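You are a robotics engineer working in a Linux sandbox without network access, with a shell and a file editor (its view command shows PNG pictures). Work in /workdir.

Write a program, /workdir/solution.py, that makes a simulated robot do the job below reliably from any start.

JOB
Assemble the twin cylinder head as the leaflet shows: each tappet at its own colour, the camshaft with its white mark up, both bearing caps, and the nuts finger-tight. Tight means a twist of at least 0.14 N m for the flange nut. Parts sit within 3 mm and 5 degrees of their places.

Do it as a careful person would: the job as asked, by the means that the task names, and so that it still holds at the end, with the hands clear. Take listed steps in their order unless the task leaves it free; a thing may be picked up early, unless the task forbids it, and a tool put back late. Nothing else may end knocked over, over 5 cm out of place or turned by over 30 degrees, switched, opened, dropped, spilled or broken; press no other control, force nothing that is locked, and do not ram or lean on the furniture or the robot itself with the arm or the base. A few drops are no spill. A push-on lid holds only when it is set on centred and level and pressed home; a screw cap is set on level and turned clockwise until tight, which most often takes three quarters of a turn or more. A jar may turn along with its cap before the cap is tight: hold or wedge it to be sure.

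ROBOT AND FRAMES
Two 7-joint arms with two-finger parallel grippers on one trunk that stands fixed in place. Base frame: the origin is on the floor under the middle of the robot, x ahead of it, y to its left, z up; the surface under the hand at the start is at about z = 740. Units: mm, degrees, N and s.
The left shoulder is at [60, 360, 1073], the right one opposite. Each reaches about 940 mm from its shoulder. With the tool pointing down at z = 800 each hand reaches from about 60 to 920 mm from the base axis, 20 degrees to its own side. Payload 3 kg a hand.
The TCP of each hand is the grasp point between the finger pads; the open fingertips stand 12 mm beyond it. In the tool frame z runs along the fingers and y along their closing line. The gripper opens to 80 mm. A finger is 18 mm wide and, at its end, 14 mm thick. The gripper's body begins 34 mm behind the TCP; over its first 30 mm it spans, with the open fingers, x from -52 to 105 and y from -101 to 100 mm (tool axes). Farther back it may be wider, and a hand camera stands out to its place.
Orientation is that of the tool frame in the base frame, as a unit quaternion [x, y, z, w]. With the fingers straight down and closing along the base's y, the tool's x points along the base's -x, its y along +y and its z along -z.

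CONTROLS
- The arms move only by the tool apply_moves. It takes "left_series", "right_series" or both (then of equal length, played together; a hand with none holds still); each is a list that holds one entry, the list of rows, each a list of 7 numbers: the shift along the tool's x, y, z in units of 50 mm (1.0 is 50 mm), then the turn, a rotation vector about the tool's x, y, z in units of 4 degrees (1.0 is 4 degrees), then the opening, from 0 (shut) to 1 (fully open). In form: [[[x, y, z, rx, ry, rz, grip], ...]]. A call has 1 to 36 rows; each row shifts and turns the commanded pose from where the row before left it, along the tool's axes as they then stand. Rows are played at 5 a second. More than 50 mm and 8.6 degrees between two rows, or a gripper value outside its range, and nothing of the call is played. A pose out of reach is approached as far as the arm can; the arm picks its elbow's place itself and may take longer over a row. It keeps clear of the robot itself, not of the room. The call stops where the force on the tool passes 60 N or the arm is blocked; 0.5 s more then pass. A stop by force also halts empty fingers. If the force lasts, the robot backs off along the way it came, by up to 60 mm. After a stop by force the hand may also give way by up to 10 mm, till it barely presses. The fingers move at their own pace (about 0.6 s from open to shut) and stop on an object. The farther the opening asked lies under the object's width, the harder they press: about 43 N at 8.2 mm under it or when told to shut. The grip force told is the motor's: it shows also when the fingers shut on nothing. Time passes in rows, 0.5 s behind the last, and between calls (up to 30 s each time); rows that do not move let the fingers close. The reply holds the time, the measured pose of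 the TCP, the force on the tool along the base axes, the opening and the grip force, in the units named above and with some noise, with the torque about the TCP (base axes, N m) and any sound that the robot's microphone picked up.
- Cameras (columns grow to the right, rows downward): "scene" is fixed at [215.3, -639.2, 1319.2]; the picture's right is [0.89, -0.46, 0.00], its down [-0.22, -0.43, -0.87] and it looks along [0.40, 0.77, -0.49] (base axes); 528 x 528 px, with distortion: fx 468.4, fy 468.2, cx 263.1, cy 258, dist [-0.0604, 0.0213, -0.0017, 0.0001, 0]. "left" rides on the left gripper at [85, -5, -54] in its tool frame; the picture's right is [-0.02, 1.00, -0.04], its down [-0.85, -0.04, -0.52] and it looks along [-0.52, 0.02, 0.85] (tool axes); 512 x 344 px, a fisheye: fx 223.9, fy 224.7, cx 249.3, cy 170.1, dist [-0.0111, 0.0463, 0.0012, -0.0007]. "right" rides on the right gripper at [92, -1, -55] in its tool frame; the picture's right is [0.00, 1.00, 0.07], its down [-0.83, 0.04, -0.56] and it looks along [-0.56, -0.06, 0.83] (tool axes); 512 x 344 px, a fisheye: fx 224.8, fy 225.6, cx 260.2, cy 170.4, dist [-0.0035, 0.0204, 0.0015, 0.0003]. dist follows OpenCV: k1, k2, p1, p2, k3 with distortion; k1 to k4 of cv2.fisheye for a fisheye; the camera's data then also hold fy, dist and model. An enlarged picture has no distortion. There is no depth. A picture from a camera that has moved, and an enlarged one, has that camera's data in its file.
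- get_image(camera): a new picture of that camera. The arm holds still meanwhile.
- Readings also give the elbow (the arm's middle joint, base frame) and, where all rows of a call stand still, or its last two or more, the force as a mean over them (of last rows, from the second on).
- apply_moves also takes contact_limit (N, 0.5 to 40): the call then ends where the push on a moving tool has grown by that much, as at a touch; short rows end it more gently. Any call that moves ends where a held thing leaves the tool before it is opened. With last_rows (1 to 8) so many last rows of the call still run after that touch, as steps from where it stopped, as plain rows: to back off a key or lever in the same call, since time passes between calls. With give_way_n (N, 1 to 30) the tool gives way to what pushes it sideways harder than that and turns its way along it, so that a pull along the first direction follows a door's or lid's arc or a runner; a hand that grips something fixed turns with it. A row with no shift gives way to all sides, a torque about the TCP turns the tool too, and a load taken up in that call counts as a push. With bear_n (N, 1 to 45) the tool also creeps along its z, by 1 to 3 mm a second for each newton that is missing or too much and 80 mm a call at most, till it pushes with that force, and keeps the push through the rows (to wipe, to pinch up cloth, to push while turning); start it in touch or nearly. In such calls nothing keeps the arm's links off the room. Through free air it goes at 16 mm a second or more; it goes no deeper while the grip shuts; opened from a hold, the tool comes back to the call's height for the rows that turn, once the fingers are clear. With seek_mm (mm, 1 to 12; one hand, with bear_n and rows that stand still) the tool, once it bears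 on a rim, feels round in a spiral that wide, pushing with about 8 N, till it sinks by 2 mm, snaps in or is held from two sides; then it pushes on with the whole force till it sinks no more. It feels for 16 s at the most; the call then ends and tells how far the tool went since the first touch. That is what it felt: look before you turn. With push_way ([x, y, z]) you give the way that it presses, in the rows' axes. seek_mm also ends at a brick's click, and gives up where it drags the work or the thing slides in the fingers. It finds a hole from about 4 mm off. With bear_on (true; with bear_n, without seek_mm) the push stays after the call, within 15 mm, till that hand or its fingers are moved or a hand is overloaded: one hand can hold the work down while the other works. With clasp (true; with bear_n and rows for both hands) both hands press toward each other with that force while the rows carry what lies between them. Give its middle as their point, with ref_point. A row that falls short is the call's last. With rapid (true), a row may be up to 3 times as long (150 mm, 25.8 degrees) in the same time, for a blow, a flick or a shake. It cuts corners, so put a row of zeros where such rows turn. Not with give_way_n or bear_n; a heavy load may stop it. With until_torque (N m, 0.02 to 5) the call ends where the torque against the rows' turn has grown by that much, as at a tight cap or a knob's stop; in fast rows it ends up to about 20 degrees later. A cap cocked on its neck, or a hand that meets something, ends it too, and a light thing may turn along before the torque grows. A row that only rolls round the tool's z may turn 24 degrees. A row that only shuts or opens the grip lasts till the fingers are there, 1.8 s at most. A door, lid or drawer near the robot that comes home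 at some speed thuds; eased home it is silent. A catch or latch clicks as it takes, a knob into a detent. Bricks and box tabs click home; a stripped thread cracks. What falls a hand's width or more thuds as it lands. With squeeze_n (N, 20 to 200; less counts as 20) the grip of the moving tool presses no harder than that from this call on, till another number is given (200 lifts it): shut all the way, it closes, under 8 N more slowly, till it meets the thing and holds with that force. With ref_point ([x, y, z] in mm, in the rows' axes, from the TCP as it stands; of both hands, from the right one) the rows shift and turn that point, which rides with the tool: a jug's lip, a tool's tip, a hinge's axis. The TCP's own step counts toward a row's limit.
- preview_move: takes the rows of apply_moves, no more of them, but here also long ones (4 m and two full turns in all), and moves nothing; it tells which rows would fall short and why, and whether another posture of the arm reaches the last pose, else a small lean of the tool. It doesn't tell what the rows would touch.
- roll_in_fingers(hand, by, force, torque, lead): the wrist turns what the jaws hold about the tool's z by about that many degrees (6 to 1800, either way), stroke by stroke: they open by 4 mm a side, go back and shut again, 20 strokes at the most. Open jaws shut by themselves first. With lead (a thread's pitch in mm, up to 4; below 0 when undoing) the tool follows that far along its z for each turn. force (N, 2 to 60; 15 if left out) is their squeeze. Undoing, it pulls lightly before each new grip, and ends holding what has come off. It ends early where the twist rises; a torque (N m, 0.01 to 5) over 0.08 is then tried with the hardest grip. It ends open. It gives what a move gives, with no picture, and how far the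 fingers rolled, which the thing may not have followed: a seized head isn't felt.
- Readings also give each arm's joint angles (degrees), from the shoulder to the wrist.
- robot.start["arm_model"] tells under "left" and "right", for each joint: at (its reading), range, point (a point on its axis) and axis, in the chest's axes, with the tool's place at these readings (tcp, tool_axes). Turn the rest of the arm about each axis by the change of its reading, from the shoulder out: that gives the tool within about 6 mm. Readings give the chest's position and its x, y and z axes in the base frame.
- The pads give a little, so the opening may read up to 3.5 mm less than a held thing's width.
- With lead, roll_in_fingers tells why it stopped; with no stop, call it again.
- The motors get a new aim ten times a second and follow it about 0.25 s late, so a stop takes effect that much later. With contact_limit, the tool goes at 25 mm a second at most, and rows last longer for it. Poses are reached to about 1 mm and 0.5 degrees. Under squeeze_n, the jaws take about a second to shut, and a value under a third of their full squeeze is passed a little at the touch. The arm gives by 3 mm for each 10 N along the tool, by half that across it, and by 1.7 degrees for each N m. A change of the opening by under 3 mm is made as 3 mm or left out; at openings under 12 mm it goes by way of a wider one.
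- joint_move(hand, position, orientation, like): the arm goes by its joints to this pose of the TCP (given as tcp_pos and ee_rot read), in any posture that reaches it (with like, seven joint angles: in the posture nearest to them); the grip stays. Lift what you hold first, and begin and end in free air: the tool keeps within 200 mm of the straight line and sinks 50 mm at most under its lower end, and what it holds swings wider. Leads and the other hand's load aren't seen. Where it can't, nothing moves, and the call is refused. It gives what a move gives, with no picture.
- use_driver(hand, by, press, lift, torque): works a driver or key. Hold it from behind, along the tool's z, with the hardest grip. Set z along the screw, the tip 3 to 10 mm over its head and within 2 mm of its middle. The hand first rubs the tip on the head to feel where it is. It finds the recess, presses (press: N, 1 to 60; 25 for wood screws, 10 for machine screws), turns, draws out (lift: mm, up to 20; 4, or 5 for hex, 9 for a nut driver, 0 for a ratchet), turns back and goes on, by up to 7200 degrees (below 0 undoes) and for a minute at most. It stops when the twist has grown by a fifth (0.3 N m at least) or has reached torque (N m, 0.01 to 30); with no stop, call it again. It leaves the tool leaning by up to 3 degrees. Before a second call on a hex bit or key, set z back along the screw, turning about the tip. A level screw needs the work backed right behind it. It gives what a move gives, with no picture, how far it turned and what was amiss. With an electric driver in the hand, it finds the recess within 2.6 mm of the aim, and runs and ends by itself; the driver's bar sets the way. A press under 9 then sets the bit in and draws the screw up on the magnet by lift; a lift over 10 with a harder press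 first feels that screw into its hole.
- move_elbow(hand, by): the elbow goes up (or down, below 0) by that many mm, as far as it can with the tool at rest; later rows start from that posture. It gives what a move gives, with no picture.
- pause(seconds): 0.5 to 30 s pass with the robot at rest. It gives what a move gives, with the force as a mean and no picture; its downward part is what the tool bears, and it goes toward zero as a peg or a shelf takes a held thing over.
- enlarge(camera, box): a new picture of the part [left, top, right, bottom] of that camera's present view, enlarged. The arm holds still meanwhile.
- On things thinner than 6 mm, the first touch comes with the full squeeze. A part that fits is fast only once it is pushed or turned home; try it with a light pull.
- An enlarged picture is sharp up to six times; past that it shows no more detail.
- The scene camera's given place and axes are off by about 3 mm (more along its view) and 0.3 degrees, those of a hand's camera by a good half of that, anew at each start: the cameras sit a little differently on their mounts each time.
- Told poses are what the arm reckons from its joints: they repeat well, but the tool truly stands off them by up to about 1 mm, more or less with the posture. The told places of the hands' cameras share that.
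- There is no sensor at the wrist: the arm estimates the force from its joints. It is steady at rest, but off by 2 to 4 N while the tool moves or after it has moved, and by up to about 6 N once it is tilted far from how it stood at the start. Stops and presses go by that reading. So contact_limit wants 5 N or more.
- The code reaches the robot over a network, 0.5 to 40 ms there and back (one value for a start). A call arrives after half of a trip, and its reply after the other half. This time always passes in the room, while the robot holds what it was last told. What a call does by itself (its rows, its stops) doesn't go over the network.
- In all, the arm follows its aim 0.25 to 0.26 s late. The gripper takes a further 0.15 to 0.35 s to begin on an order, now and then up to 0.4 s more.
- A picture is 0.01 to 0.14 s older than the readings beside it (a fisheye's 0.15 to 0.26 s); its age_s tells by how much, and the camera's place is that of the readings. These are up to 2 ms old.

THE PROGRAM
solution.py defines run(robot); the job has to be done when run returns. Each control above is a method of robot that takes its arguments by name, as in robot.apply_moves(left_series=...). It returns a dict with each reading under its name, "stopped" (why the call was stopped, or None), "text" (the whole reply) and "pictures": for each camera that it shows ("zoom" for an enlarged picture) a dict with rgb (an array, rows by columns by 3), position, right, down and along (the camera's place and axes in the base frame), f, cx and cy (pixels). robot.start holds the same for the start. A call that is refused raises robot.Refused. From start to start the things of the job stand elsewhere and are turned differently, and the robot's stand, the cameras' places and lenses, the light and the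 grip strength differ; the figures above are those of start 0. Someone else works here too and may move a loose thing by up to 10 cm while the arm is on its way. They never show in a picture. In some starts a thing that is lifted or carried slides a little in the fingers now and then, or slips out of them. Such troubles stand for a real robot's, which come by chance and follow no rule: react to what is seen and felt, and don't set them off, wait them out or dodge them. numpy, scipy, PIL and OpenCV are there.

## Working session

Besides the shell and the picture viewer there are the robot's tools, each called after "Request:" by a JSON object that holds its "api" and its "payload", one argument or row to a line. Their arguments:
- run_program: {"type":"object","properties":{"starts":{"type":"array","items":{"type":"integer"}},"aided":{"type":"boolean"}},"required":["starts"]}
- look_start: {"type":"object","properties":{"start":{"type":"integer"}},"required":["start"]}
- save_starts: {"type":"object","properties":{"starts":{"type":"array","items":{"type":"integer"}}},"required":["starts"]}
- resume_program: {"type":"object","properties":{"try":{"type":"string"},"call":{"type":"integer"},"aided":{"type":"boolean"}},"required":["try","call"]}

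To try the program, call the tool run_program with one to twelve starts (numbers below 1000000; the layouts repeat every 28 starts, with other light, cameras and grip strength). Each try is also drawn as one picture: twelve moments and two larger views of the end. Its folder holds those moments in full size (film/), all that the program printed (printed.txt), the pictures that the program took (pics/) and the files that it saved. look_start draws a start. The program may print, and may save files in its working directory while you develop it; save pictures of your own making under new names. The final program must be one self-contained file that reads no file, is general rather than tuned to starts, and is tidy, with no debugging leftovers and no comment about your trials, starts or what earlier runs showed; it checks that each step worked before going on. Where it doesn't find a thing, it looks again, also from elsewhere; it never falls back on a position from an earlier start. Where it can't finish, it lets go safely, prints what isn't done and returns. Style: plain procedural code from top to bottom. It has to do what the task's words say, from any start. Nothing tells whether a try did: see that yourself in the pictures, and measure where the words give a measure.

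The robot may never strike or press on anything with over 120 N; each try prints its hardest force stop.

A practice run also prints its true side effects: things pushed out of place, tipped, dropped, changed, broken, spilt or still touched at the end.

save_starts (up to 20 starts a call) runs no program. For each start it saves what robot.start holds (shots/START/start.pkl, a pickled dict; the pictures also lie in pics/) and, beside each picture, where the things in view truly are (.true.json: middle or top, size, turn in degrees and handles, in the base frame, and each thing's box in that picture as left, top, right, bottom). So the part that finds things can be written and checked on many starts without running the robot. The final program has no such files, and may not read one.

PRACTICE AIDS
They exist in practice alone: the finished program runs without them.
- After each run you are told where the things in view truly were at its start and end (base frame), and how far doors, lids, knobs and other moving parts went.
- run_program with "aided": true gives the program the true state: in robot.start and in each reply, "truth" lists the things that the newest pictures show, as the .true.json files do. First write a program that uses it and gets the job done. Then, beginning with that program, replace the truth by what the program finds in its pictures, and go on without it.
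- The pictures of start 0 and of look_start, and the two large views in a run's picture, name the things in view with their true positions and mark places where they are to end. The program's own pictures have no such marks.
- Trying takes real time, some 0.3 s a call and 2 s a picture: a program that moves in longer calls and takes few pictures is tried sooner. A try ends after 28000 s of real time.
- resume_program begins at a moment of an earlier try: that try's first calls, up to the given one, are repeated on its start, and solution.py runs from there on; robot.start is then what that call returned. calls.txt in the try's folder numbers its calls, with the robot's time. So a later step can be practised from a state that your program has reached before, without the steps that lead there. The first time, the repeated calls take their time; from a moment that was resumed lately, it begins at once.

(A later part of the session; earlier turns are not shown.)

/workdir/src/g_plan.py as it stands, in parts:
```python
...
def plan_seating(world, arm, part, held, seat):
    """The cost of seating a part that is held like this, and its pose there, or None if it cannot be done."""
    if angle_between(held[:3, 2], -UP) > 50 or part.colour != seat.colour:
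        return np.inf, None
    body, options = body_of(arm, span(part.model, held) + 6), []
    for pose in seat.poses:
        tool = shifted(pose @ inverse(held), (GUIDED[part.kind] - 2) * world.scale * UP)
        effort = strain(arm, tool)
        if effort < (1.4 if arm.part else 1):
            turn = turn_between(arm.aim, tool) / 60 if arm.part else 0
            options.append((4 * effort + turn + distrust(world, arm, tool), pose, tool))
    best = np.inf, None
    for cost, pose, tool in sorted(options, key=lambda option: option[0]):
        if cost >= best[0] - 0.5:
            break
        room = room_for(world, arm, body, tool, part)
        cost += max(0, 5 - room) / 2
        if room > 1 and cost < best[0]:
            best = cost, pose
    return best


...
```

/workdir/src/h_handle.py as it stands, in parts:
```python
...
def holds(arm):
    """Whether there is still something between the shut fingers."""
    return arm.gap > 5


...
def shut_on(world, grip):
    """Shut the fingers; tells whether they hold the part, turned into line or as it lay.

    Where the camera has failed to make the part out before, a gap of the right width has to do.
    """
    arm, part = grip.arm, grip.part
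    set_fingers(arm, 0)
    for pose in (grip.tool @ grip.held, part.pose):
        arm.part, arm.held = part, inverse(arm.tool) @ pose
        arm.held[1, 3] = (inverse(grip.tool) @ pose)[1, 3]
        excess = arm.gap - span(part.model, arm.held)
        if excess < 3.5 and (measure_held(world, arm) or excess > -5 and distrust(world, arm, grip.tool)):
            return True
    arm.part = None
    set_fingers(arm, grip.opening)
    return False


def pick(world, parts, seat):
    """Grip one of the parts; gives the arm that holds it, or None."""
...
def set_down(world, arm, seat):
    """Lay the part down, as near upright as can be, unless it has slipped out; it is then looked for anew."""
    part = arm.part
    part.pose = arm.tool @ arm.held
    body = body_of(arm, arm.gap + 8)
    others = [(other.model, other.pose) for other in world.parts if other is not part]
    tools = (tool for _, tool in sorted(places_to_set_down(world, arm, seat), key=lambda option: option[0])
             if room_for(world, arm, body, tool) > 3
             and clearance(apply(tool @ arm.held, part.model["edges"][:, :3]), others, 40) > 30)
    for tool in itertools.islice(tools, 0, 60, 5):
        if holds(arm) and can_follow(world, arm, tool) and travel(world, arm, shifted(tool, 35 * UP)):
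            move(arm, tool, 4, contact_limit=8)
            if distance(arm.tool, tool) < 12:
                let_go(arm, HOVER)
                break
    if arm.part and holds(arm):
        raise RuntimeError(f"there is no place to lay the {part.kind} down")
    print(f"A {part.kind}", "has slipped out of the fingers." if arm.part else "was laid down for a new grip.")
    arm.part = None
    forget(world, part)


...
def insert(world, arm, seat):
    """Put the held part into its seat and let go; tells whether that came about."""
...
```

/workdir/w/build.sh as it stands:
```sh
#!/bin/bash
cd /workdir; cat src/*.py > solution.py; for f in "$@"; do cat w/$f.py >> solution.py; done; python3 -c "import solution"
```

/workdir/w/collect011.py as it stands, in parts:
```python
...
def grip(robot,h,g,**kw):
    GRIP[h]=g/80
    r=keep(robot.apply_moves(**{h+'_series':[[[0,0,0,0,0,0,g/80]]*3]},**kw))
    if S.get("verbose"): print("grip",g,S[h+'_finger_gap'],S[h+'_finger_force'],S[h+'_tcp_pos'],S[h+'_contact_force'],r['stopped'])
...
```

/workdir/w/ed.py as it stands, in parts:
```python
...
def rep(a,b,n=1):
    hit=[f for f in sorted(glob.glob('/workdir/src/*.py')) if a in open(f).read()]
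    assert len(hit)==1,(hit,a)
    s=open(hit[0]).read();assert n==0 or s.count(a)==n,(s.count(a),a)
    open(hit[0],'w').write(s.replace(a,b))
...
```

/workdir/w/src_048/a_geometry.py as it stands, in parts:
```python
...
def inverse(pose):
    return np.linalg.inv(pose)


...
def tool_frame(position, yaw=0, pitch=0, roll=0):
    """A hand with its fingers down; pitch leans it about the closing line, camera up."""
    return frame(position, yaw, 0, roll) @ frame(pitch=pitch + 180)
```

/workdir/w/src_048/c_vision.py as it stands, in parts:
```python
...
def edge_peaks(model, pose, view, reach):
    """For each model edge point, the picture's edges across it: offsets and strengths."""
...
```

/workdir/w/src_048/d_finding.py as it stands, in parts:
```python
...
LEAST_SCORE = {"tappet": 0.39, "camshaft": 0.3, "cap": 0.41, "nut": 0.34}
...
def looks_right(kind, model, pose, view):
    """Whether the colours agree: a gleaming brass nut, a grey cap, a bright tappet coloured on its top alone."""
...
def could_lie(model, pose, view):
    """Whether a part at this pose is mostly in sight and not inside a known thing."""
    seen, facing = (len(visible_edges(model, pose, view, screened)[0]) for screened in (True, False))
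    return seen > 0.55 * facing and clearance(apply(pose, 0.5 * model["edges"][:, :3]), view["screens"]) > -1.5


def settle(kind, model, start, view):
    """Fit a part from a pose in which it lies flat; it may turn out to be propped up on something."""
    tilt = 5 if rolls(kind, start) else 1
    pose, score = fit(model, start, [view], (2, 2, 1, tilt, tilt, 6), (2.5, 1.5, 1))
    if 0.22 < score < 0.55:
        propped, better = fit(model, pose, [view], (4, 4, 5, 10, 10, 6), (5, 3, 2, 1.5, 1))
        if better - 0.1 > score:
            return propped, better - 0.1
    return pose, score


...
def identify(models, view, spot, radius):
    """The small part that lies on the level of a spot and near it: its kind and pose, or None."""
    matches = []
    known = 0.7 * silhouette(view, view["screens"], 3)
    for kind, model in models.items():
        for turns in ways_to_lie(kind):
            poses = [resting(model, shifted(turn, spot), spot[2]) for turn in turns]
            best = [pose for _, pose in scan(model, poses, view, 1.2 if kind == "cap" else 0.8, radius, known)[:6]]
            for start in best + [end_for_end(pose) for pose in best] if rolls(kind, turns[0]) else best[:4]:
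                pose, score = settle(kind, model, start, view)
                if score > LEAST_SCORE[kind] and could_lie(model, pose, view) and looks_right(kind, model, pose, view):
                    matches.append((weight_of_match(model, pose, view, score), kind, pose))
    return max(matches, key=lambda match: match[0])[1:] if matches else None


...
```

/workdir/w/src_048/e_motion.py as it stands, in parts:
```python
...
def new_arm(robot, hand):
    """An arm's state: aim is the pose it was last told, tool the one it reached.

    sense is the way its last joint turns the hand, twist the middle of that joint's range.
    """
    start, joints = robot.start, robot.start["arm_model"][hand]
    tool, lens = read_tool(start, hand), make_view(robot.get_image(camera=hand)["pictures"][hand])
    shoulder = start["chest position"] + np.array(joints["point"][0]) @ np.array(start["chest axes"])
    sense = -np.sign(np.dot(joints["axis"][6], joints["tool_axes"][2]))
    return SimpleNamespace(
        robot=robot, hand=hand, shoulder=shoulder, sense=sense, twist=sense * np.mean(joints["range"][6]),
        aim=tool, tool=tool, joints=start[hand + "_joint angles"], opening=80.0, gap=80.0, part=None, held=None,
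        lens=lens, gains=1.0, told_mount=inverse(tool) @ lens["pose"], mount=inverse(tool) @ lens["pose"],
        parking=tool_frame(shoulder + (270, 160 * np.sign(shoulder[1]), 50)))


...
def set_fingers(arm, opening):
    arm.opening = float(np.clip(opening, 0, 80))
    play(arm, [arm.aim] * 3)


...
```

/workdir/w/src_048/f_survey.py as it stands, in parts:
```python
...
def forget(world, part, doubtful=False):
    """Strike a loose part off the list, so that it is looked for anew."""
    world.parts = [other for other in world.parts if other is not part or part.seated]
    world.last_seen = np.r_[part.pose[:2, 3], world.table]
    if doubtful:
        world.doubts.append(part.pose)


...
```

View /workdir/w/m.png

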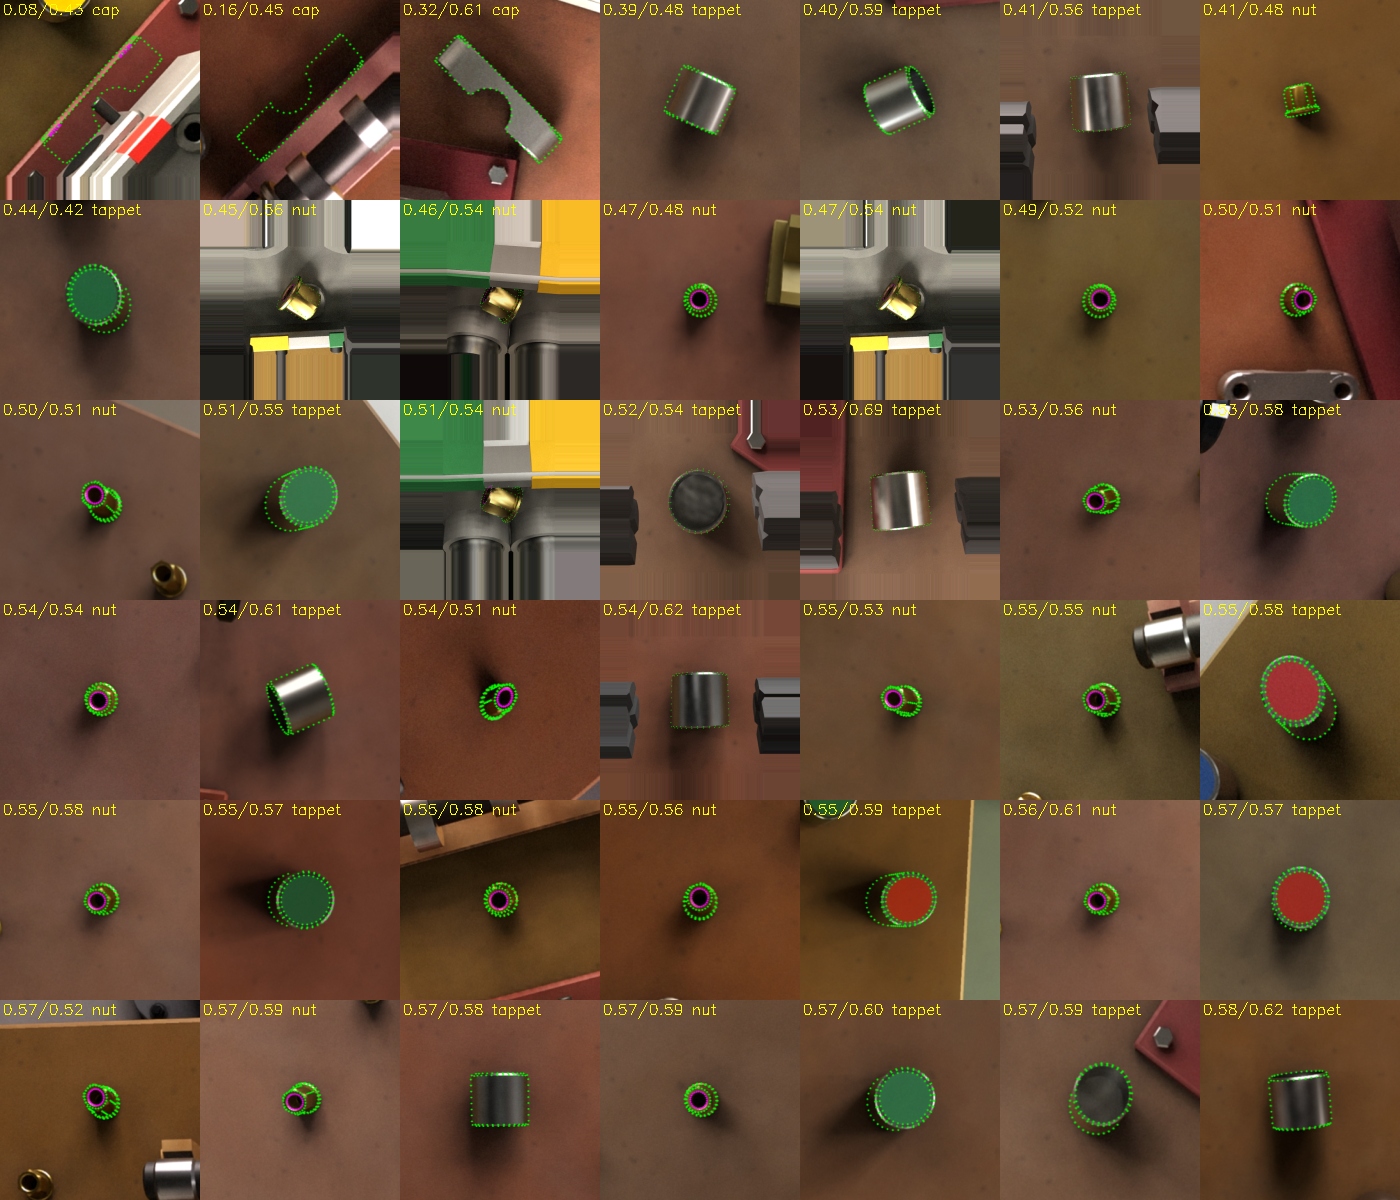

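```bash
cd /workdir; cat w/ed.py; python3 - <<'E'
import sys; sys.path.insert(0,'w')
from ed import *
rep('''def settle(kind, model, start, view):''','''def fits_all_round(model, pose, view):
    """Whether the fit rests on more than straight lines that all run the same way."""
    _, normals, offsets, strengths, floor = edge_peaks(model, pose, view, 1)
    support = (strengths * np.exp(-0.5 * (offsets / (1.5 * floor[:, None])) ** 2)).max(1)
    across = abs(normals @ np.linalg.eigh((normals.T * support) @ normals)[1][:, -1]) < 0.94
    return support[across].sum() > 0.24 * across.sum()


def settle(kind, model, start, view):''')
rep('''                if score > LEAST_SCORE[kind] and could_lie(model, pose, view) and looks_right(kind, model, pose, view):
''','''                if (score > LEAST_SCORE[kind] and could_lie(model, pose, view) and fits_all_round(model, pose, view)
                        and looks_right(kind, model, pose, view)):
''')
rep('''        if room > 1 and cost < best[0]:''','''        if room > (-0.5 if arm.part else 1) and cost < best[0]:''')
E
grep -n "inspect" -A40 runs/048_start107/debug.txt | grep "seat_error\|refit\|head off" | cut -c1-200; grep -n "inspect" -A40 runs/048_start108/debug.txt | grep "seat_error\|refit" | cut -c1-200; cat w/quick.py; for r in runs/046_*; do awk '/  inspect/ {f=1} f&&/seat_error/ {sub(/.*-> /,""); printf "%s",$0} END {print ""}' $r/debug.txt; done
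```

```text
import glob
def rep(a,b,n=1):
    hit=[f for f in sorted(glob.glob('/workdir/src/*.py')) if a in open(f).read()]
    assert len(hit)==1,(hit,a)
    s=open(hit[0]).read();assert n==0 or s.count(a)==n,(s.count(a),a)
    open(hit[0],'w').write(s.replace(a,b))
def fun(name,text):
    import re
    hit=[f for f in sorted(glob.glob('/workdir/src/*.py')) if f'\ndef {name}(' in open(f).read()]
    assert len(hit)==1,(hit,name)
    s=open(hit[0]).read();a=s.index(f'\ndef {name}(')+1;b=s.find('\n\n\n',a);b=len(s) if b<0 else b+3
    open(hit[0],'w').write(s[:a]+(text.strip('\n')+'\n\n\n' if text.strip() else '')+s[b:])
381- 272   460      head off [0.08 0.57 1.69] [ 0.07 -0.05  0.09] [np.float64(0.54)]
382- 273   460        refit nut 0.74 (([0.36,0.2,2.37]),([-0.17,0.57,-0.]))
383- 273   460    seat_error  left {nut P([591.5 120.1 877.8] y-4.4 t0.2) True None} seat -> (4.37,0.60) 
384- 274   460      head off [0.23 0.52 0.16] [ 0.02  0.02 -0.02] [np.float64(0.36)]
385- 275   460        refit nut 0.73 (([0.08,0.08,3.91]),([0.1,0.42,0.14]))
386- 275   460    seat_error  left {nut P([644.7 128.9 877.8] y25.8 t0.1) True None} seat -> (5.91,0.43) 
387- 276   460      head off [-0.13  0.44  0.59] [-0.02 -0.01  0.07] [np.float64(0.64)]
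388- 277   460        refit nut 0.71 (([0.33,-0.02,3.97]),([0.07,0.47,0.16]))
389- 277   460    seat_error  left {nut P([558.4 300.  877.8] y10.5 t0.3) True None} seat -> (5.97,0.48) 
390- 278   460      head off [-0.09  0.47  0.75] [-0.02 -0.    0.01] [np.float64(0.65)]
391- 279   460        refit nut 0.71 (([0.17,-0.07,3.96]),([0.11,0.27,-0.03]))
392- 279   460    seat_error  left {nut P([611.9 309.6 877.6] y10.4 t0.1) True None} seat -> (5.96,0.29) 
393- 280   460      head off [-0.07  0.67  1.06] [ 0.01 -0.02  0.15] [np.float64(0.49)]
394- 281   460        refit cap 0.57 (([0.1,0.07,-2.64]),([-0.71,0.13,-0.48]))
395- 281   460    seat_error  left {cap P([618.  124.  854.6] y100.1 t0.4) True None} seat -> (-0.64,0.72) 
396- 282   460      head off [-0.14  0.47  0.62] [-0.02 -0.02  0.02] [np.float64(0.63)]
397- 283   460        refit cap 0.58 (([0.24,-0.09,-1.43]),([1.,1.47,-0.32]))
398- 283   460    seat_error  left {cap P([585.2 304.8 856.5] y100.1 t0.9) True None} seat -> (0.57,1.78) 
399- 284   460      head off [-0.06  0.41  0.42] [-0.    0.07  0.08] [np.float64(0.61)]
404- 287   465        refit camshaft 0.50 (([1.32,0.12,0.16]),([0.17,0.12,-0.04]))
405- 287   465    seat_error  left {camshaft P([602.2 214.6 847.2] y-78.9 t0.3) True None} seat -> (0.16,0.13) [2.8s]
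616- 435   853        refit nut 0.72 (([-0.25,-0.07,4.19]),([-0.08,-0.26,-0.18]))
617- 435   853    seat_error  left {nut P([719.1 -69.3 876.3] y5.0 t0.5) True None} seat -> (6.19,0.27) 
619- 437   853        refit nut 0.72 (([-0.17,-0.13,3.82]),([0.36,-0.17,0.34]))
620- 437   853    seat_error  left {nut P([772.4 -77.6 876.6] y170.7 t0.3) True None} seat -> (5.82,0.40) 
622- 439   853        refit nut 0.73 (([0.07,-0.05,2.92]),([-0.,0.12,-0.22]))
623- 439   853    seat_error  left {nut P([750.4 110.1 875.8] y65.0 t0.3) True None} seat -> (4.92,0.12) 
625- 441   853        refit nut 0.74 (([0.09,-0.13,2.99]),([-0.08,0.22,0.19]))
626- 441   853    seat_error  left {nut P([802.6 100.9 875.2] y170.4 t0.3) True None} seat -> (4.99,0.24) 
628- 443   853        refit cap 0.62 (([0.14,0.01,-1.72]),([-0.75,0.07,-0.73]))
629- 443   853    seat_error  left {cap P([744.8 -73.9 853.5] y79.4 t0.9) True None} seat -> (0.28,0.76) 
631- 445   853        refit cap 0.66 (([-0.11,0.07,-2.08]),([0.9,-0.53,0.63]))
632- 445   853    seat_error  left {cap P([776.1 104.9 854. ] y-99.1 t1.0) True None} seat -> (-0.08,1.04) 
638- 450   866        refit camshaft 0.50 (([-0.,-2.6,0.05]),([-0.12,-0.2,0.69]))
639- 450   866    seat_error  left {camshaft P([760.7  16.9 844.1] y-100.0 t0.5) True None} seat -> (0.05,0.43) [2.8s]


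def tighten(world, arm, nut, seat):
    e = seat_error(world, arm, nut, seat)
    if e is None: forget(world, nut)
    return e is not None
_is_home = is_home
def is_home(e): return _is_home(e) or (e is not None and _tb.extract_stack()[-2].name == 'inspect' and 5 < e[0] < 10)
def retighten(world): pass
(0.14,0.23) [2.2s](0.70,1.14) (-0.85,0.64) (-0.84,0.36) (-0.60,0.29) (-0.59,0.22) (-0.82,0.15) 
(-0.09,0.76) [2.6s](-0.05,0.91) (-1.85,1.33) (-0.37,0.05) (-0.34,0.37) (-0.83,0.22) (-1.36,0.30) 
(0.13,0.15) [2.5s](0.59,1.39) (-0.16,0.90) (-0.79,0.18) (-1.07,0.15) (-0.71,0.02) (-0.80,0.23) 
(-0.25,0.36) [2.3s](-0.34,0.72) (0.13,0.69) (-0.88,0.35) (-0.89,0.42) (-0.72,0.08) (-0.97,0.31) 
(0.11,0.15) [2.2s](0.91,0.83) (-0.29,0.68) (0.07,0.68) (-0.48,0.60) (-0.86,0.18) (-0.95,0.22) 
(0.11,1.30) [2.2s](0.78,1.29) (0.08,1.13) (-0.56,0.19) (-0.57,0.26) (-0.78,0.25) (-1.19,0.20) 
(0.04,1.07) [2.2s](-0.12,0.53) (-1.51,0.62) (-0.79,0.17) (-0.97,0.41) (-1.18,0.24) (-1.42,0.21) 
(0.19,0.13) [2.4s](0.23,1.14) (-0.50,1.00) (-0.56,0.19) (-0.85,0.30) (-1.20,0.14) (-1.26,0.21) 
(0.01,0.93) [2.3s](1.07,1.05) (-0.64,0.76) (-0.29,0.20) (-0.63,0.16) (-0.40,0.01) (-0.51,0.36) 
(0.00,0.26) [2.0s](-0.89,1.09) (0.46,0.89) (-0.75,0.71) (-0.74,0.59) (-0.76,0.06) (-1.09,0.16) 
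(-0.13,0.15) [2.6s](2.51,0.60) (0.17,1.55) (2.32,0.37) (-0.63,0.57) (2.83,0.44) (4.04,0.23) 
(0.02,1.00) [2.2s](-0.13,0.93) (-0.97,0.50) (-0.50,0.15) (-0.45,0.31) (-1.01,0.20) (-1.30,0.25) 
```

```bash
cd /workdir; python3 - <<'E'
import sys; sys.path.insert(0,'w')
from ed import *
rep('''    set_fingers(arm, 0)
    for pose in (grip.tool @ grip.held, part.pose):''','''    set_fingers(arm, 0)
    arm.gripped_at = arm.tool
    for pose in (grip.tool @ grip.held, part.pose):''')
rep('''    """Lay the part down, as near upright as can be, unless it has slipped out; it is then looked for anew."""
''','''    """Lay the part down as near upright as can be, else back where it lay, unless it has slipped out.

    Either way it is then looked for anew.
    """
''')
rep('''    for tool in itertools.islice(tools, 0, 60, 5):
        if holds(arm)''','''    for tool in itertools.chain(itertools.islice(tools, 0, 60, 5), [arm.gripped_at]):
        if holds(arm)''')
rep('''    arm.part = None
    forget(world, part)


def locate_head''','''    arm.part = None
    world.failures.append((arm, arm.gripped_at))
    forget(world, part)


def locate_head''')
rep('''        aim=tool, tool=tool, joints=start[hand + "_joint angles"], opening=80.0, gap=80.0, part=None, held=None,
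        lens=lens, gains=1.0, told_mount=inverse(tool) @ lens["pose"], mount=inverse(tool) @ lens["pose"],
        parking=tool_frame(shoulder + (270, 160 * np.sign(shoulder[1]), 50)))''','''        aim=tool, tool=tool, joints=start[hand + "_joint angles"], opening=80.0, gap=80.0,
        part=None, held=None, gripped_at=None, parking=tool_frame(shoulder + (270, 160 * np.sign(shoulder[1]), 50)),
        lens=lens, gains=1.0, told_mount=inverse(tool) @ lens["pose"], mount=inverse(tool) @ lens["pose"])''')
E
grep -n "slipped\|shut \|plan_grip\|left the tool\|set_down\|measure_held" runs/048_start108/debug.txt | sed 's/  */ /g' | cut -c1-220 | head -60; w/build.sh debug
```

```text
52: 57 100 plan_grip ({tappet P([582.4 312.4 743.8] y0.4 t0.1) False red}) seat -> left P([582.4 312.5 756.7] y0.4 t179.9) w38.7 c2.5 [1.1s]
66: 64 110 plan_grip ({tappet P([556.7 241. 744.4] y0.0 t0.1) False red}) seat -> left P([556.7 241. 757.3] y0.0 t180.0) w38.7 c1.9 [1.0s]
71: 67 116 plan_grip ({tappet P([557. 241.6 745.8] y0.4 t0.1) False red}) seat -> left P([557. 241.7 758.7] y0.4 t179.9) w38.7 c1.5 
73: 70 125 shut 27.1 62.1
75: 71 125 measure_held left -> True 
81: 74 132 measure_held left -> True 
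96: 82 143 plan_grip ({tappet P([675.7 258.1 744.1] y0.5 t0.0) False yellow}) seat -> left P([675.7 258.1 757.1] y-104.5 t180.0) w38.6 c2.1 
101: 85 148 plan_grip ({tappet P([675.3 259.7 745.5] y0.6 t0.1) False yellow}) seat -> left P([675.3 259.7 758.5] y-104.4 t180.0) w38.6 c2.0 
103: 88 156 shut 27.3 62.0
105: 89 156 measure_held left -> True 
111: 92 163 measure_held left -> True 
124: 100 172 plan_grip ({tappet P([614.6 249.4 743.8] y-0.4 t0.2) False green}) seat -> left P([614.7 249.4 756.8] y-105.4 t179.9) w38.6 c2.7 [1.9s]
129: 103 178 plan_grip ({tappet P([614.2 251. 745.3] y-0.3 t0.1) False green}) seat -> left P([614.2 251. 758.2] y-105.3 t180.0) w38.6 c2.6 [1.7s]
131: 107 188 shut 27.3 62.5
133: 108 188 measure_held left -> True 
139: 111 195 measure_held left -> True 
154: 122 209 plan_grip ({tappet P([820. 260.2 744.5] y-0.0 t0.2) False blue}) seat -> left P([816.6 259.3 760. ] y-165.0 t156.0) w38.6 c5.6 [2.3s]
159: 125 215 plan_grip ({tappet P([819.5 262.1 746.1] y-6.8 t0.3) False blue}) seat -> left P([816.3 260.7 761.7] y-156.8 t156.0) w38.6 c4.7 
161: 128 224 shut 27.1 61.6
163: 129 224 measure_held left -> True 
167: 131 230 * apply_moves {} [755.0, 158.3, 877.5] F [-0.5, 1.6, -0.2] gap 0.0 ['heard: thud', 'stopped in row 24 (left hand): the held thing left the tool; the commanded pose is now the measured one']
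169: 131 230 measure_held left -> False 
172: 131 230 set_down left seat
174: 131 230 <set_down -> None 
182: 136 238 plan_grip ({tappet P([875.3 186.7 745.8] y8.4 t89.0) False None}) seat -> left P([873.3 187.6 755.4] y-151.9 t160.8) w39.0 c52.2 [1.6s]
187: 140 252 plan_grip ({tappet P([873.3 188.4 747. ] y8.4 t89.8) False None}) seat -> left P([871.6 189.9 753.7] y-171.7 t161.1) w33.0 c40.5 
189: 143 261 shut 27.1 61.7
191: 144 261 measure_held left -> True 
197: 144 261 set_down left seat
198: 146 270 * apply_moves {} [614.8, -141.1, 833.1] F [0.4, 1.5, 0.9] gap 0.0 ['stopped in row 36 (left hand): the held thing left the tool; the commanded pose is now the measured one']
201: 146 270 <set_down -> None [1.2s]
220: 168 334 plan_grip ({tappet P([ 684.8 -146.8 743.3] y173.9 t89.7) False None}) seat -> right P([ 680.8 -148.9 751.1] y28.9 t150.0) w46.9 c31.4 [8.9s]
225: 171 341 plan_grip ({tappet P([ 682.4 -147.5 746.8] y173.6 t90.0) False None}) seat -> right P([ 675.1 -146.8 751.9] y173.6 t125.0) w38.7 c23.3 [4.5s]
230: 174 355 plan_grip ({tappet P([ 684.1 -146.2 747.4] y173.8 t90.2) False None}) seat -> right P([ 676.8 -145.5 752.6] y173.8 t125.0) w38.7 c21.0 [3.5s]
232: 177 366 shut 27.3 61.9
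234: 178 366 measure_held right -> True 
240: 178 366 set_down right seat
241: 180 369 * apply_moves {} [676.8, -145.4, 805.3] F [-0.6, -1.2, -0.9] gap 0.0 ['stopped in row 5 (right hand): the held thing left the tool; the commanded pose is now the measured one']
244: 180 369 <set_down -> None 
260: 194 393 plan_grip ({tappet P([ 650.8 -142.3 744. ] y0.0 t179.9) False None}) seat -> right P([ 654.5 -148.7 756.8] y-60.0 t125.0) w38.6 c48.9 [5.8s]
265: 197 405 plan_grip ({tappet P([ 650.9 -143.3 742.9] y0.0 t179.9) False None}) seat -> right P([ 654.6 -149.7 755.8] y-60.0 t125.0) w38.6 c48.1 [4.8s]
267: 200 417 shut 26.8 62.5
269: 201 417 measure_held right -> True 
275: 201 417 set_down right seat
279: 206 431 <set_down -> None 
287: 211 435 plan_grip ({tappet P([ 526.1 -207.8 745.8] y-29.2 t90.9) False None}) seat -> right P([ 532. -211.1 751.7] y-29.2 t131.0) w38.7 c21.7 [4.0s]
292: 214 445 plan_grip ({tappet P([ 527.5 -204.8 746.9] y-29.7 t90.1) False None}) seat -> right P([ 533.4 -208.1 752.8] y-29.7 t131.0) w38.7 c20.5 [3.9s]
294: 217 456 shut 27.3 61.2
296: 218 456 measure_held right -> True 
302: 218 456 set_down right seat
306: 223 470 <set_down -> None 
314: 228 474 plan_grip ({tappet P([ 522.7 -202.8 744.2] y-0.0 t0.0) False blue}) seat -> right P([ 522.7 -202.8 757.2] y-0.0 t180.0) w38.7 c1.6 [1.0s]
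319: 231 480 plan_grip ({tappet P([ 522.4 -202.2 745.6] y-0.5 t0.2) False blue}) seat -> right P([ 522.4 -202.2 758.6] y-0.5 t179.9) w38.7 c1.3 
321: 234 489 shut 26.8 61.8
323: 235 489 measure_held right -> True 
329: 238 496 measure_held right -> True 
344: 246 508 plan_grip ({camshaft P([582.9 44.3 762.3] y-99.8 t0.2) False None}) seat -> right P([582.7 43.5 766.3] y80.2 t168.0) w30.0 c4.9 
348: 250 511 plan_grip ({camshaft P([582.7 45.8 763.5] y-99.8 t0.4) False None}) seat -> right P([582.5 45. 767.5] y80.2 t168.0) w30.0 c4.8 
350: 253 519 shut 19.4 62.1
352: 255 519 measure_held right -> True 
```

Request:
{"api": "run_program", "payload": {
  "starts": [224,225,226,227,228,229,230,231,232,233,234,235],
  "aided": false
}}

```text
start 224: the program ran to its end; ended at 1354 s after 537 calls; force stops 0; side effects: none; picture: runs/049_start224/film.png
truly, at the start (base frame, mm): red tappet middle [542.0, 429.0, 754.0], turned 46.0 degrees; yellow tappet middle [489.0, 509.0, 754.0], turned -53.0 degrees; green tappet middle [624.0, 403.0, 754.0], turned 122.0 degrees; blue tappet middle [566.0, 330.0, 754.0], turned -146.0 degrees; camshaft middle [493.0, 134.0, 775.0], turned -95.0 degrees; bearing cap middle [656.0, -123.0, 750.0], turned -148.0 degrees; bearing cap middle [662.0, -261.0, 750.0], turned 98.0 degrees; flange nut middle [445.0, -126.0, 748.0], turned -157.0 degrees; flange nut middle [449.0, -187.0, 748.0], turned 12.0 degrees; flange nut middle [512.0, -41.0, 748.0], turned 15.0 degrees; flange nut middle [547.0, -198.0, 748.0], turned 101.0 degrees
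truly, at the end (base frame, mm): red tappet middle [676.0, 167.0, 835.0], turned -47.0 degrees; yellow tappet middle [673.0, 125.0, 835.0], turned -58.0 degrees; green tappet middle [669.0, 83.0, 835.0], turned 118.0 degrees; blue tappet middle [665.0, 42.0, 835.0], turned -150.0 degrees; camshaft middle [672.0, 118.0, 864.0], turned -95.0 degrees; bearing cap middle [679.0, 203.0, 874.0], turned -95.0 degrees; bearing cap middle [663.0, 6.0, 874.0], turned 85.0 degrees; flange nut middle [709.0, 201.0, 890.0], turned 112.0 degrees; flange nut middle [691.0, 3.0, 890.0], turned -81.0 degrees; flange nut middle [650.0, 206.0, 890.0], turned -85.0 degrees; flange nut middle [633.0, 8.0, 890.0], turned 7.0 degrees
The cylinder head is assembled.
real 1420 cpu 121

start 225: the program ran to its end; ended at 1443 s after 564 calls; force stops 0; side effects: none; picture: runs/049_start225/film.png
truly, at the start (base frame, mm): red tappet middle [436.0, 366.0, 745.0], turned 84.0 degrees; yellow tappet middle [673.0, 397.0, 745.0], turned -89.0 degrees; green tappet middle [400.0, 323.0, 745.0], turned -118.0 degrees; blue tappet middle [545.0, 350.0, 745.0], turned 39.0 degrees; camshaft middle [512.0, 112.0, 765.0], turned -79.0 degrees; bearing cap middle [792.0, -85.0, 741.0], turned 174.0 degrees; bearing cap middle [783.0, -209.0, 741.0], turned 175.0 degrees; flange nut middle [612.0, -113.0, 739.0], turned 25.0 degrees; flange nut middle [640.0, -161.0, 739.0], turned -3.0 degrees; flange nut middle [625.0, -81.0, 739.0], turned 162.0 degrees; flange nut middle [687.0, -242.0, 739.0], turned -168.0 degrees
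truly, at the end (base frame, mm): red tappet middle [680.0, 191.0, 823.0], turned 5.0 degrees; yellow tappet middle [688.0, 152.0, 823.0], turned -93.0 degrees; green tappet middle [696.0, 113.0, 823.0], turned -145.0 degrees; blue tappet middle [703.0, 74.0, 823.0], turned 26.0 degrees; camshaft middle [689.0, 146.0, 850.0], turned -79.0 degrees; bearing cap middle [710.0, 39.0, 859.0], turned 101.0 degrees; bearing cap middle [673.0, 226.0, 859.0], turned 101.0 degrees; flange nut middle [646.0, 220.0, 875.0], turned 140.0 degrees; flange nut middle [737.0, 45.0, 875.0], turned -24.0 degrees; flange nut middle [701.0, 231.0, 875.0], turned -85.0 degrees; flange nut middle [682.0, 34.0, 875.0], turned -55.0 degrees
A tappet does not show where it was seen before.
The cylinder head is assembled.
real 1471 cpu 126 measure_held@83 measure_held@83 pick@85 look_again@88 pick@88

start 226: the program ran to its end; ended at 1417 s after 566 calls; force stops 0; side effects: none; picture: runs/049_start226/film.png
truly, at the start (base frame, mm): red tappet middle [608.0, 292.0, 751.0], turned 65.0 degrees; yellow tappet middle [556.0, 342.0, 751.0], turned -142.0 degrees; green tappet middle [446.0, 369.0, 751.0], turned -105.0 degrees; blue tappet middle [532.0, 195.0, 751.0], turned 31.0 degrees; camshaft middle [407.0, 31.0, 758.0], turned 92.0 degrees; bearing cap middle [625.0, -283.0, 747.0], turned -50.0 degrees; bearing cap middle [559.0, -389.0, 747.0], turned -94.0 degrees; flange nut middle [378.0, -185.0, 746.0], turned 95.0 degrees; flange nut middle [392.0, -376.0, 746.0], turned -54.0 degrees; flange nut middle [601.0, -225.0, 746.0], turned -11.0 degrees; flange nut middle [369.0, -248.0, 746.0], turned 164.0 degrees
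truly, at the end (base frame, mm): red tappet middle [618.0, 19.0, 825.0], turned -31.0 degrees; yellow tappet middle [614.0, -19.0, 825.0], turned -135.0 degrees; green tappet middle [610.0, -57.0, 825.0], turned -110.0 degrees; blue tappet middle [606.0, -94.0, 825.0], turned 7.0 degrees; camshaft middle [613.0, -25.0, 851.0], turned -96.0 degrees; bearing cap middle [602.0, -127.0, 860.0], turned -96.0 degrees; bearing cap middle [622.0, 52.0, 860.0], turned -96.0 degrees; flange nut middle [648.0, 49.0, 875.0], turned -135.0 degrees; flange nut middle [576.0, -124.0, 875.0], turned 77.0 degrees; flange nut middle [628.0, -130.0, 875.0], turned 120.0 degrees; flange nut middle [595.0, 55.0, 875.0], turned -78.0 degrees
The cylinder head is assembled.
real 1499 cpu 136

start 227: the program ran to its end; ended at 1479 s after 606 calls; force stops 0; side effects: none; picture: runs/049_start227/film.png
truly, at the start (base frame, mm): red tappet middle [533.0, 418.0, 759.0], turned 35.0 degrees; yellow tappet middle [618.0, 475.0, 759.0], turned 137.0 degrees; green tappet middle [633.0, 417.0, 759.0], turned 78.0 degrees; blue tappet middle [593.0, 548.0, 759.0], turned 109.0 degrees; camshaft middle [550.0, 167.0, 777.0], turned -89.0 degrees; bearing cap middle [697.0, -41.0, 755.0], turned -74.0 degrees; bearing cap middle [571.0, -39.0, 755.0], turned -158.0 degrees; flange nut middle [705.0, -123.0, 753.0], turned -14.0 degrees; flange nut middle [622.0, -178.0, 753.0], turned 26.0 degrees; flange nut middle [619.0, -48.0, 753.0], turned 49.0 degrees; flange nut middle [745.0, -159.0, 753.0], turned 112.0 degrees
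truly, at the end (base frame, mm): red tappet middle [730.0, 211.0, 831.0], turned -55.0 degrees; yellow tappet middle [730.0, 174.0, 831.0], turned 137.0 degrees; green tappet middle [730.0, 137.0, 831.0], turned 78.0 degrees; blue tappet middle [731.0, 99.0, 831.0], turned 110.0 degrees; camshaft middle [730.0, 168.0, 856.0], turned -89.0 degrees; bearing cap middle [731.0, 67.0, 865.0], turned 89.0 degrees; bearing cap middle [729.0, 244.0, 865.0], turned -90.0 degrees; flange nut middle [757.0, 67.0, 880.0], turned 37.0 degrees; flange nut middle [703.0, 243.0, 880.0], turned -175.0 degrees; flange nut middle [755.0, 244.0, 880.0], turned -158.0 degrees; flange nut middle [705.0, 67.0, 880.0], turned -99.0 degrees
A cap was laid down for a new grip.
The cylinder head is assembled.
real 1527 cpu 136 measure_held@188 measure_held@189 line_up@189

start 228: the program ran to its end; ended at 1465 s after 560 calls; force stops 0; side effects: none; picture: runs/049_start228/film.png
truly, at the start (base frame, mm): red tappet middle [446.0, 315.0, 748.0], turned -48.0 degrees; yellow tappet middle [399.0, 47.0, 748.0], turned 115.0 degrees; green tappet middle [511.0, 170.0, 748.0], turned -72.0 degrees; blue tappet middle [440.0, 173.0, 748.0], turned 15.0 degrees; camshaft middle [338.0, -19.0, 769.0], turned -95.0 degrees; bearing cap middle [648.0, -156.0, 744.0], turned -168.0 degrees; bearing cap middle [578.0, -307.0, 744.0], turned 167.0 degrees; flange nut middle [413.0, -253.0, 742.0], turned 57.0 degrees; flange nut middle [430.0, -299.0, 742.0], turned 140.0 degrees; flange nut middle [331.0, -304.0, 742.0], turned 34.0 degrees; flange nut middle [482.0, -327.0, 742.0], turned 178.0 degrees; leaflet middle [808.0, -228.0, 869.0], turned -102.0 degrees
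truly, at the end (base frame, mm): red tappet middle [522.0, 12.0, 828.0], turned -144.0 degrees; yellow tappet middle [518.0, -28.0, 828.0], turned 94.0 degrees; green tappet middle [515.0, -69.0, 828.0], turned -77.0 degrees; blue tappet middle [511.0, -110.0, 828.0], turned -21.0 degrees; camshaft middle [518.0, -34.0, 856.0], turned -95.0 degrees; bearing cap middle [508.0, -145.0, 865.0], turned -95.0 degrees; bearing cap middle [524.0, 49.0, 865.0], turned 85.0 degrees; flange nut middle [496.0, 51.0, 882.0], turned 93.0 degrees; flange nut middle [480.0, -143.0, 882.0], turned -177.0 degrees; flange nut middle [537.0, -147.0, 882.0], turned 79.0 degrees; flange nut middle [553.0, 46.0, 882.0], turned -146.0 degrees
A tappet does not show where it was seen before.
The cylinder head is assembled.
real 1530 cpu 140 look_again@70 pick@70

start 229: the program ran to its end; ended at 1437 s after 536 calls; force stops 0; side effects: none; picture: runs/049_start229/film.png
truly, at the start (base frame, mm): red tappet middle [500.0, 197.0, 745.0], turned -166.0 degrees; yellow tappet middle [624.0, 120.0, 745.0], turned -79.0 degrees; green tappet middle [571.0, 198.0, 745.0], turned 159.0 degrees; blue tappet middle [380.0, 214.0, 745.0], turned 101.0 degrees; camshaft middle [399.0, -58.0, 767.0], turned -97.0 degrees; bearing cap middle [574.0, -330.0, 741.0], turned 150.0 degrees; bearing cap middle [495.0, -452.0, 741.0], turned -35.0 degrees; flange nut middle [433.0, -194.0, 739.0], turned 155.0 degrees; flange nut middle [308.0, -325.0, 739.0], turned 114.0 degrees; flange nut middle [330.0, -246.0, 739.0], turned -23.0 degrees; flange nut middle [379.0, -264.0, 739.0], turned 177.0 degrees; leaflet middle [848.0, -157.0, 874.0], turned -83.0 degrees
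truly, at the end (base frame, mm): red tappet middle [584.0, -31.0, 828.0], turned -82.0 degrees; yellow tappet middle [579.0, -74.0, 828.0], turned -86.0 degrees; green tappet middle [573.0, -116.0, 828.0], turned 151.0 degrees; blue tappet middle [568.0, -158.0, 828.0], turned -176.0 degrees; camshaft middle [578.0, -80.0, 857.0], turned -97.0 degrees; bearing cap middle [564.0, -194.0, 867.0], turned 82.0 degrees; bearing cap middle [588.0, 5.0, 867.0], turned -97.0 degrees; flange nut middle [618.0, 2.0, 884.0], turned -16.0 degrees; flange nut middle [534.0, -191.0, 884.0], turned -62.0 degrees; flange nut middle [593.0, -198.0, 884.0], turned 135.0 degrees; flange nut middle [559.0, 9.0, 884.0], turned -1.0 degrees
The cylinder head is assembled.
real 1476 cpu 117

start 230: the program ran to its end; ended at 560 s after 283 calls; force stops 0; side effects: none; picture: runs/049_start230/film.png
truly, at the start (base frame, mm): red tappet middle [780.0, -272.0, 752.0], turned 90.0 degrees; yellow tappet middle [569.0, -9.0, 752.0], turned 68.0 degrees; green tappet middle [791.0, -195.0, 752.0], turned 70.0 degrees; blue tappet middle [644.0, -62.0, 752.0], turned -143.0 degrees; camshaft middle [469.0, -277.0, 772.0], turned -121.0 degrees; bearing cap middle [398.0, -475.0, 748.0], turned -78.0 degrees; bearing cap middle [469.0, -644.0, 748.0], turned -102.0 degrees; flange nut middle [297.0, -478.0, 746.0], turned -70.0 degrees; flange nut middle [291.0, -588.0, 746.0], turned -98.0 degrees; flange nut middle [544.0, -589.0, 746.0], turned 43.0 degrees; flange nut middle [469.0, -605.0, 746.0], turned -55.0 degrees
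truly, at the end (base frame, mm): red tappet middle [647.0, -331.0, 830.0], turned 79.0 degrees; yellow tappet middle [626.0, -365.0, 830.0], turned 65.0 degrees; green tappet middle [606.0, -399.0, 830.0], turned 69.0 degrees; blue tappet middle [585.0, -433.0, 830.0], turned -59.0 degrees; camshaft middle [539.0, -317.0, 759.0], turned -120.0 degrees; bearing cap middle [398.0, -475.0, 748.0], turned -78.0 degrees; bearing cap middle [469.0, -644.0, 748.0], turned -102.0 degrees; flange nut middle [297.0, -478.0, 746.0], turned -70.0 degrees; flange nut middle [291.0, -588.0, 746.0], turned -98.0 degrees; flange nut middle [544.0, -589.0, 746.0], turned 43.0 degrees; flange nut middle [469.0, -605.0, 746.0], turned -55.0 degrees
A tappet has slipped out of the fingers.
A tappet was laid down for a new grip.
A camshaft has slipped out of the fingers.
Stopped: a camshaft does not go into its place
Not fitted: camshaft, cap, cap, nut, nut, nut, nut
real 880 cpu 277 travel@135 measure_held@135 line_up@135 line_up@148 travel@190 measure_held@190 line_up@190 pick@194 pick@198 pick@202 pick@206 pick@210 pick@214 pick@218 pick@222 pick@226 pick@230 pick@234 pick@238 pick@242 pick@246 pick@250 pick@254 pick@258 pick@262 pick@266 pick@270 pick@274 pick@278 pick@282

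start 231: the program ran to its end; ended at 1374 s after 536 calls; force stops 0; side effects: none; picture: runs/049_start231/film.png
truly, at the start (base frame, mm): red tappet middle [747.0, 303.0, 744.0], turned -12.0 degrees; yellow tappet middle [664.0, 363.0, 744.0], turned -150.0 degrees; green tappet middle [587.0, 248.0, 744.0], turned 165.0 degrees; blue tappet middle [520.0, 221.0, 744.0], turned -64.0 degrees; camshaft middle [544.0, 23.0, 766.0], turned -95.0 degrees; bearing cap middle [782.0, -264.0, 740.0], turned 121.0 degrees; bearing cap middle [528.0, -358.0, 740.0], turned 116.0 degrees; flange nut middle [498.0, -235.0, 738.0], turned 77.0 degrees; flange nut middle [609.0, -405.0, 738.0], turned 87.0 degrees; flange nut middle [671.0, -278.0, 738.0], turned 99.0 degrees; flange nut middle [622.0, -340.0, 738.0], turned 107.0 degrees
truly, at the end (base frame, mm): red tappet middle [728.0, 55.0, 829.0], turned -109.0 degrees; yellow tappet middle [724.0, 12.0, 829.0], turned -160.0 degrees; green tappet middle [720.0, -31.0, 829.0], turned 159.0 degrees; blue tappet middle [715.0, -74.0, 829.0], turned -72.0 degrees; camshaft middle [723.0, 5.0, 858.0], turned -95.0 degrees; bearing cap middle [712.0, -111.0, 868.0], turned 84.0 degrees; bearing cap middle [731.0, 93.0, 868.0], turned -96.0 degrees; flange nut middle [701.0, 96.0, 885.0], turned -101.0 degrees; flange nut middle [761.0, 90.0, 885.0], turned -177.0 degrees; flange nut middle [682.0, -109.0, 885.0], turned -71.0 degrees; flange nut middle [742.0, -114.0, 885.0], turned -56.0 degrees
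The cylinder head is assembled.
real 1402 cpu 123

start 232: the program ran to its end; ended at 1460 s after 595 calls; force stops 0; side effects: none; picture: runs/049_start232/film.png
truly, at the start (base frame, mm): red tappet middle [474.0, 258.0, 754.0], turned 104.0 degrees; yellow tappet middle [588.0, 324.0, 754.0], turned -106.0 degrees; green tappet middle [499.0, 339.0, 754.0], turned 94.0 degrees; blue tappet middle [343.0, 280.0, 754.0], turned 1.0 degrees; camshaft middle [406.0, 125.0, 773.0], turned -87.0 degrees; bearing cap middle [587.0, -67.0, 750.0], turned -21.0 degrees; bearing cap middle [588.0, -208.0, 750.0], turned -109.0 degrees; flange nut middle [364.0, -3.0, 748.0], turned 176.0 degrees; flange nut middle [566.0, -317.0, 748.0], turned 138.0 degrees; flange nut middle [466.0, -26.0, 748.0], turned -102.0 degrees; flange nut middle [420.0, -94.0, 748.0], turned -108.0 degrees; leaflet middle [833.0, 115.0, 874.0], turned -100.0 degrees
truly, at the end (base frame, mm): red tappet middle [584.0, 179.0, 830.0], turned 19.0 degrees; yellow tappet middle [586.0, 140.0, 830.0], turned -112.0 degrees; green tappet middle [588.0, 101.0, 830.0], turned 97.0 degrees; blue tappet middle [590.0, 61.0, 830.0], turned 95.0 degrees; camshaft middle [586.0, 134.0, 857.0], turned -87.0 degrees; bearing cap middle [592.0, 28.0, 866.0], turned -87.0 degrees; bearing cap middle [582.0, 213.0, 866.0], turned 92.0 degrees; flange nut middle [619.0, 29.0, 881.0], turned -135.0 degrees; flange nut middle [564.0, 26.0, 881.0], turned 174.0 degrees; flange nut middle [610.0, 214.0, 881.0], turned -64.0 degrees; flange nut middle [555.0, 211.0, 881.0], turned -64.0 degrees
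The cylinder head is assembled.
real 1530 cpu 138

start 233: the program ran to its end; ended at 1361 s after 535 calls; force stops 0; side effects: none; picture: runs/049_start233/film.png
truly, at the start (base frame, mm): red tappet middle [655.0, 565.0, 746.0], turned 36.0 degrees; yellow tappet middle [557.0, 436.0, 746.0], turned 13.0 degrees; green tappet middle [423.0, 512.0, 746.0], turned -14.0 degrees; blue tappet middle [410.0, 453.0, 746.0], turned 158.0 degrees; camshaft middle [503.0, 236.0, 765.0], turned -77.0 degrees; bearing cap middle [609.0, 81.0, 742.0], turned 15.0 degrees; bearing cap middle [712.0, -12.0, 742.0], turned 84.0 degrees; flange nut middle [482.0, 60.0, 740.0], turned -150.0 degrees; flange nut middle [512.0, -3.0, 740.0], turned -131.0 degrees; flange nut middle [580.0, -19.0, 740.0], turned -35.0 degrees; flange nut middle [525.0, -144.0, 740.0], turned -124.0 degrees
truly, at the end (base frame, mm): red tappet middle [669.0, 318.0, 822.0], turned -101.0 degrees; yellow tappet middle [678.0, 280.0, 822.0], turned 9.0 degrees; green tappet middle [686.0, 242.0, 822.0], turned -15.0 degrees; blue tappet middle [694.0, 204.0, 822.0], turned 148.0 degrees; camshaft middle [679.0, 275.0, 848.0], turned -77.0 degrees; bearing cap middle [661.0, 352.0, 857.0], turned 102.0 degrees; bearing cap middle [702.0, 171.0, 857.0], turned 103.0 degrees; flange nut middle [675.0, 165.0, 873.0], turned 78.0 degrees; flange nut middle [688.0, 357.0, 873.0], turned 94.0 degrees; flange nut middle [635.0, 346.0, 873.0], turned -163.0 degrees; flange nut middle [729.0, 177.0, 873.0], turned 109.0 degrees
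The cylinder head is assembled.
real 1408 cpu 114

start 234: the program ran to its end; ended at 1383 s after 549 calls; force stops 0; side effects: none; picture: runs/049_start234/film.png
truly, at the start (base frame, mm): red tappet middle [554.0, 349.0, 744.0], turned 35.0 degrees; yellow tappet middle [449.0, 336.0, 744.0], turned 22.0 degrees; green tappet middle [649.0, 387.0, 744.0], turned -120.0 degrees; blue tappet middle [485.0, 431.0, 744.0], turned -36.0 degrees; camshaft middle [550.0, 158.0, 764.0], turned -76.0 degrees; bearing cap middle [668.0, -9.0, 741.0], turned -172.0 degrees; bearing cap middle [815.0, -201.0, 741.0], turned 5.0 degrees; flange nut middle [721.0, -155.0, 739.0], turned -148.0 degrees; flange nut middle [547.0, -78.0, 739.0], turned 61.0 degrees; flange nut middle [522.0, 13.0, 739.0], turned -77.0 degrees; flange nut middle [677.0, -116.0, 739.0], turned -107.0 degrees; leaflet middle [944.0, 286.0, 872.0], turned -69.0 degrees
truly, at the end (base frame, mm): red tappet middle [714.0, 245.0, 820.0], turned 106.0 degrees; yellow tappet middle [723.0, 207.0, 820.0], turned 21.0 degrees; green tappet middle [732.0, 169.0, 820.0], turned -122.0 degrees; blue tappet middle [742.0, 132.0, 820.0], turned -38.0 degrees; camshaft middle [725.0, 201.0, 846.0], turned -76.0 degrees; bearing cap middle [705.0, 277.0, 855.0], turned -77.0 degrees; bearing cap middle [750.0, 99.0, 855.0], turned -77.0 degrees; flange nut middle [723.0, 92.0, 871.0], turned -44.0 degrees; flange nut middle [679.0, 271.0, 871.0], turned 151.0 degrees; flange nut middle [732.0, 284.0, 871.0], turned 17.0 degrees; flange nut middle [776.0, 105.0, 871.0], turned -14.0 degrees
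The cylinder head is assembled.
real 1449 cpu 133

start 235: the program ran to its end; ended at 1331 s after 537 calls; force stops 0; side effects: none; picture: runs/049_start235/film.png
truly, at the start (base frame, mm): red tappet middle [524.0, 570.0, 747.0], turned -78.0 degrees; yellow tappet middle [467.0, 392.0, 747.0], turned 48.0 degrees; green tappet middle [391.0, 526.0, 747.0], turned -149.0 degrees; blue tappet middle [299.0, 614.0, 747.0], turned 173.0 degrees; camshaft middle [424.0, 245.0, 766.0], turned -77.0 degrees; bearing cap middle [684.0, 93.0, 743.0], turned 41.0 degrees; bearing cap middle [747.0, 4.0, 743.0], turned -27.0 degrees; flange nut middle [491.0, 32.0, 742.0], turned -33.0 degrees; flange nut middle [442.0, -23.0, 742.0], turned 64.0 degrees; flange nut middle [494.0, 162.0, 742.0], turned -95.0 degrees; flange nut middle [613.0, -12.0, 742.0], turned 63.0 degrees; leaflet middle [809.0, 333.0, 866.0], turned -74.0 degrees
truly, at the end (base frame, mm): red tappet middle [590.0, 326.0, 819.0], turned 159.0 degrees; yellow tappet middle [598.0, 290.0, 819.0], turned 47.0 degrees; green tappet middle [606.0, 254.0, 819.0], turned -151.0 degrees; blue tappet middle [614.0, 217.0, 819.0], turned 154.0 degrees; camshaft middle [599.0, 284.0, 845.0], turned -77.0 degrees; bearing cap middle [583.0, 358.0, 853.0], turned 102.0 degrees; bearing cap middle [622.0, 186.0, 853.0], turned -78.0 degrees; flange nut middle [608.0, 363.0, 868.0], turned -86.0 degrees; flange nut middle [557.0, 352.0, 868.0], turned 2.0 degrees; flange nut middle [647.0, 191.0, 868.0], turned -147.0 degrees; flange nut middle [596.0, 180.0, 868.0], turned 2.0 degrees
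The cylinder head is assembled.
real 1356 cpu 116
```

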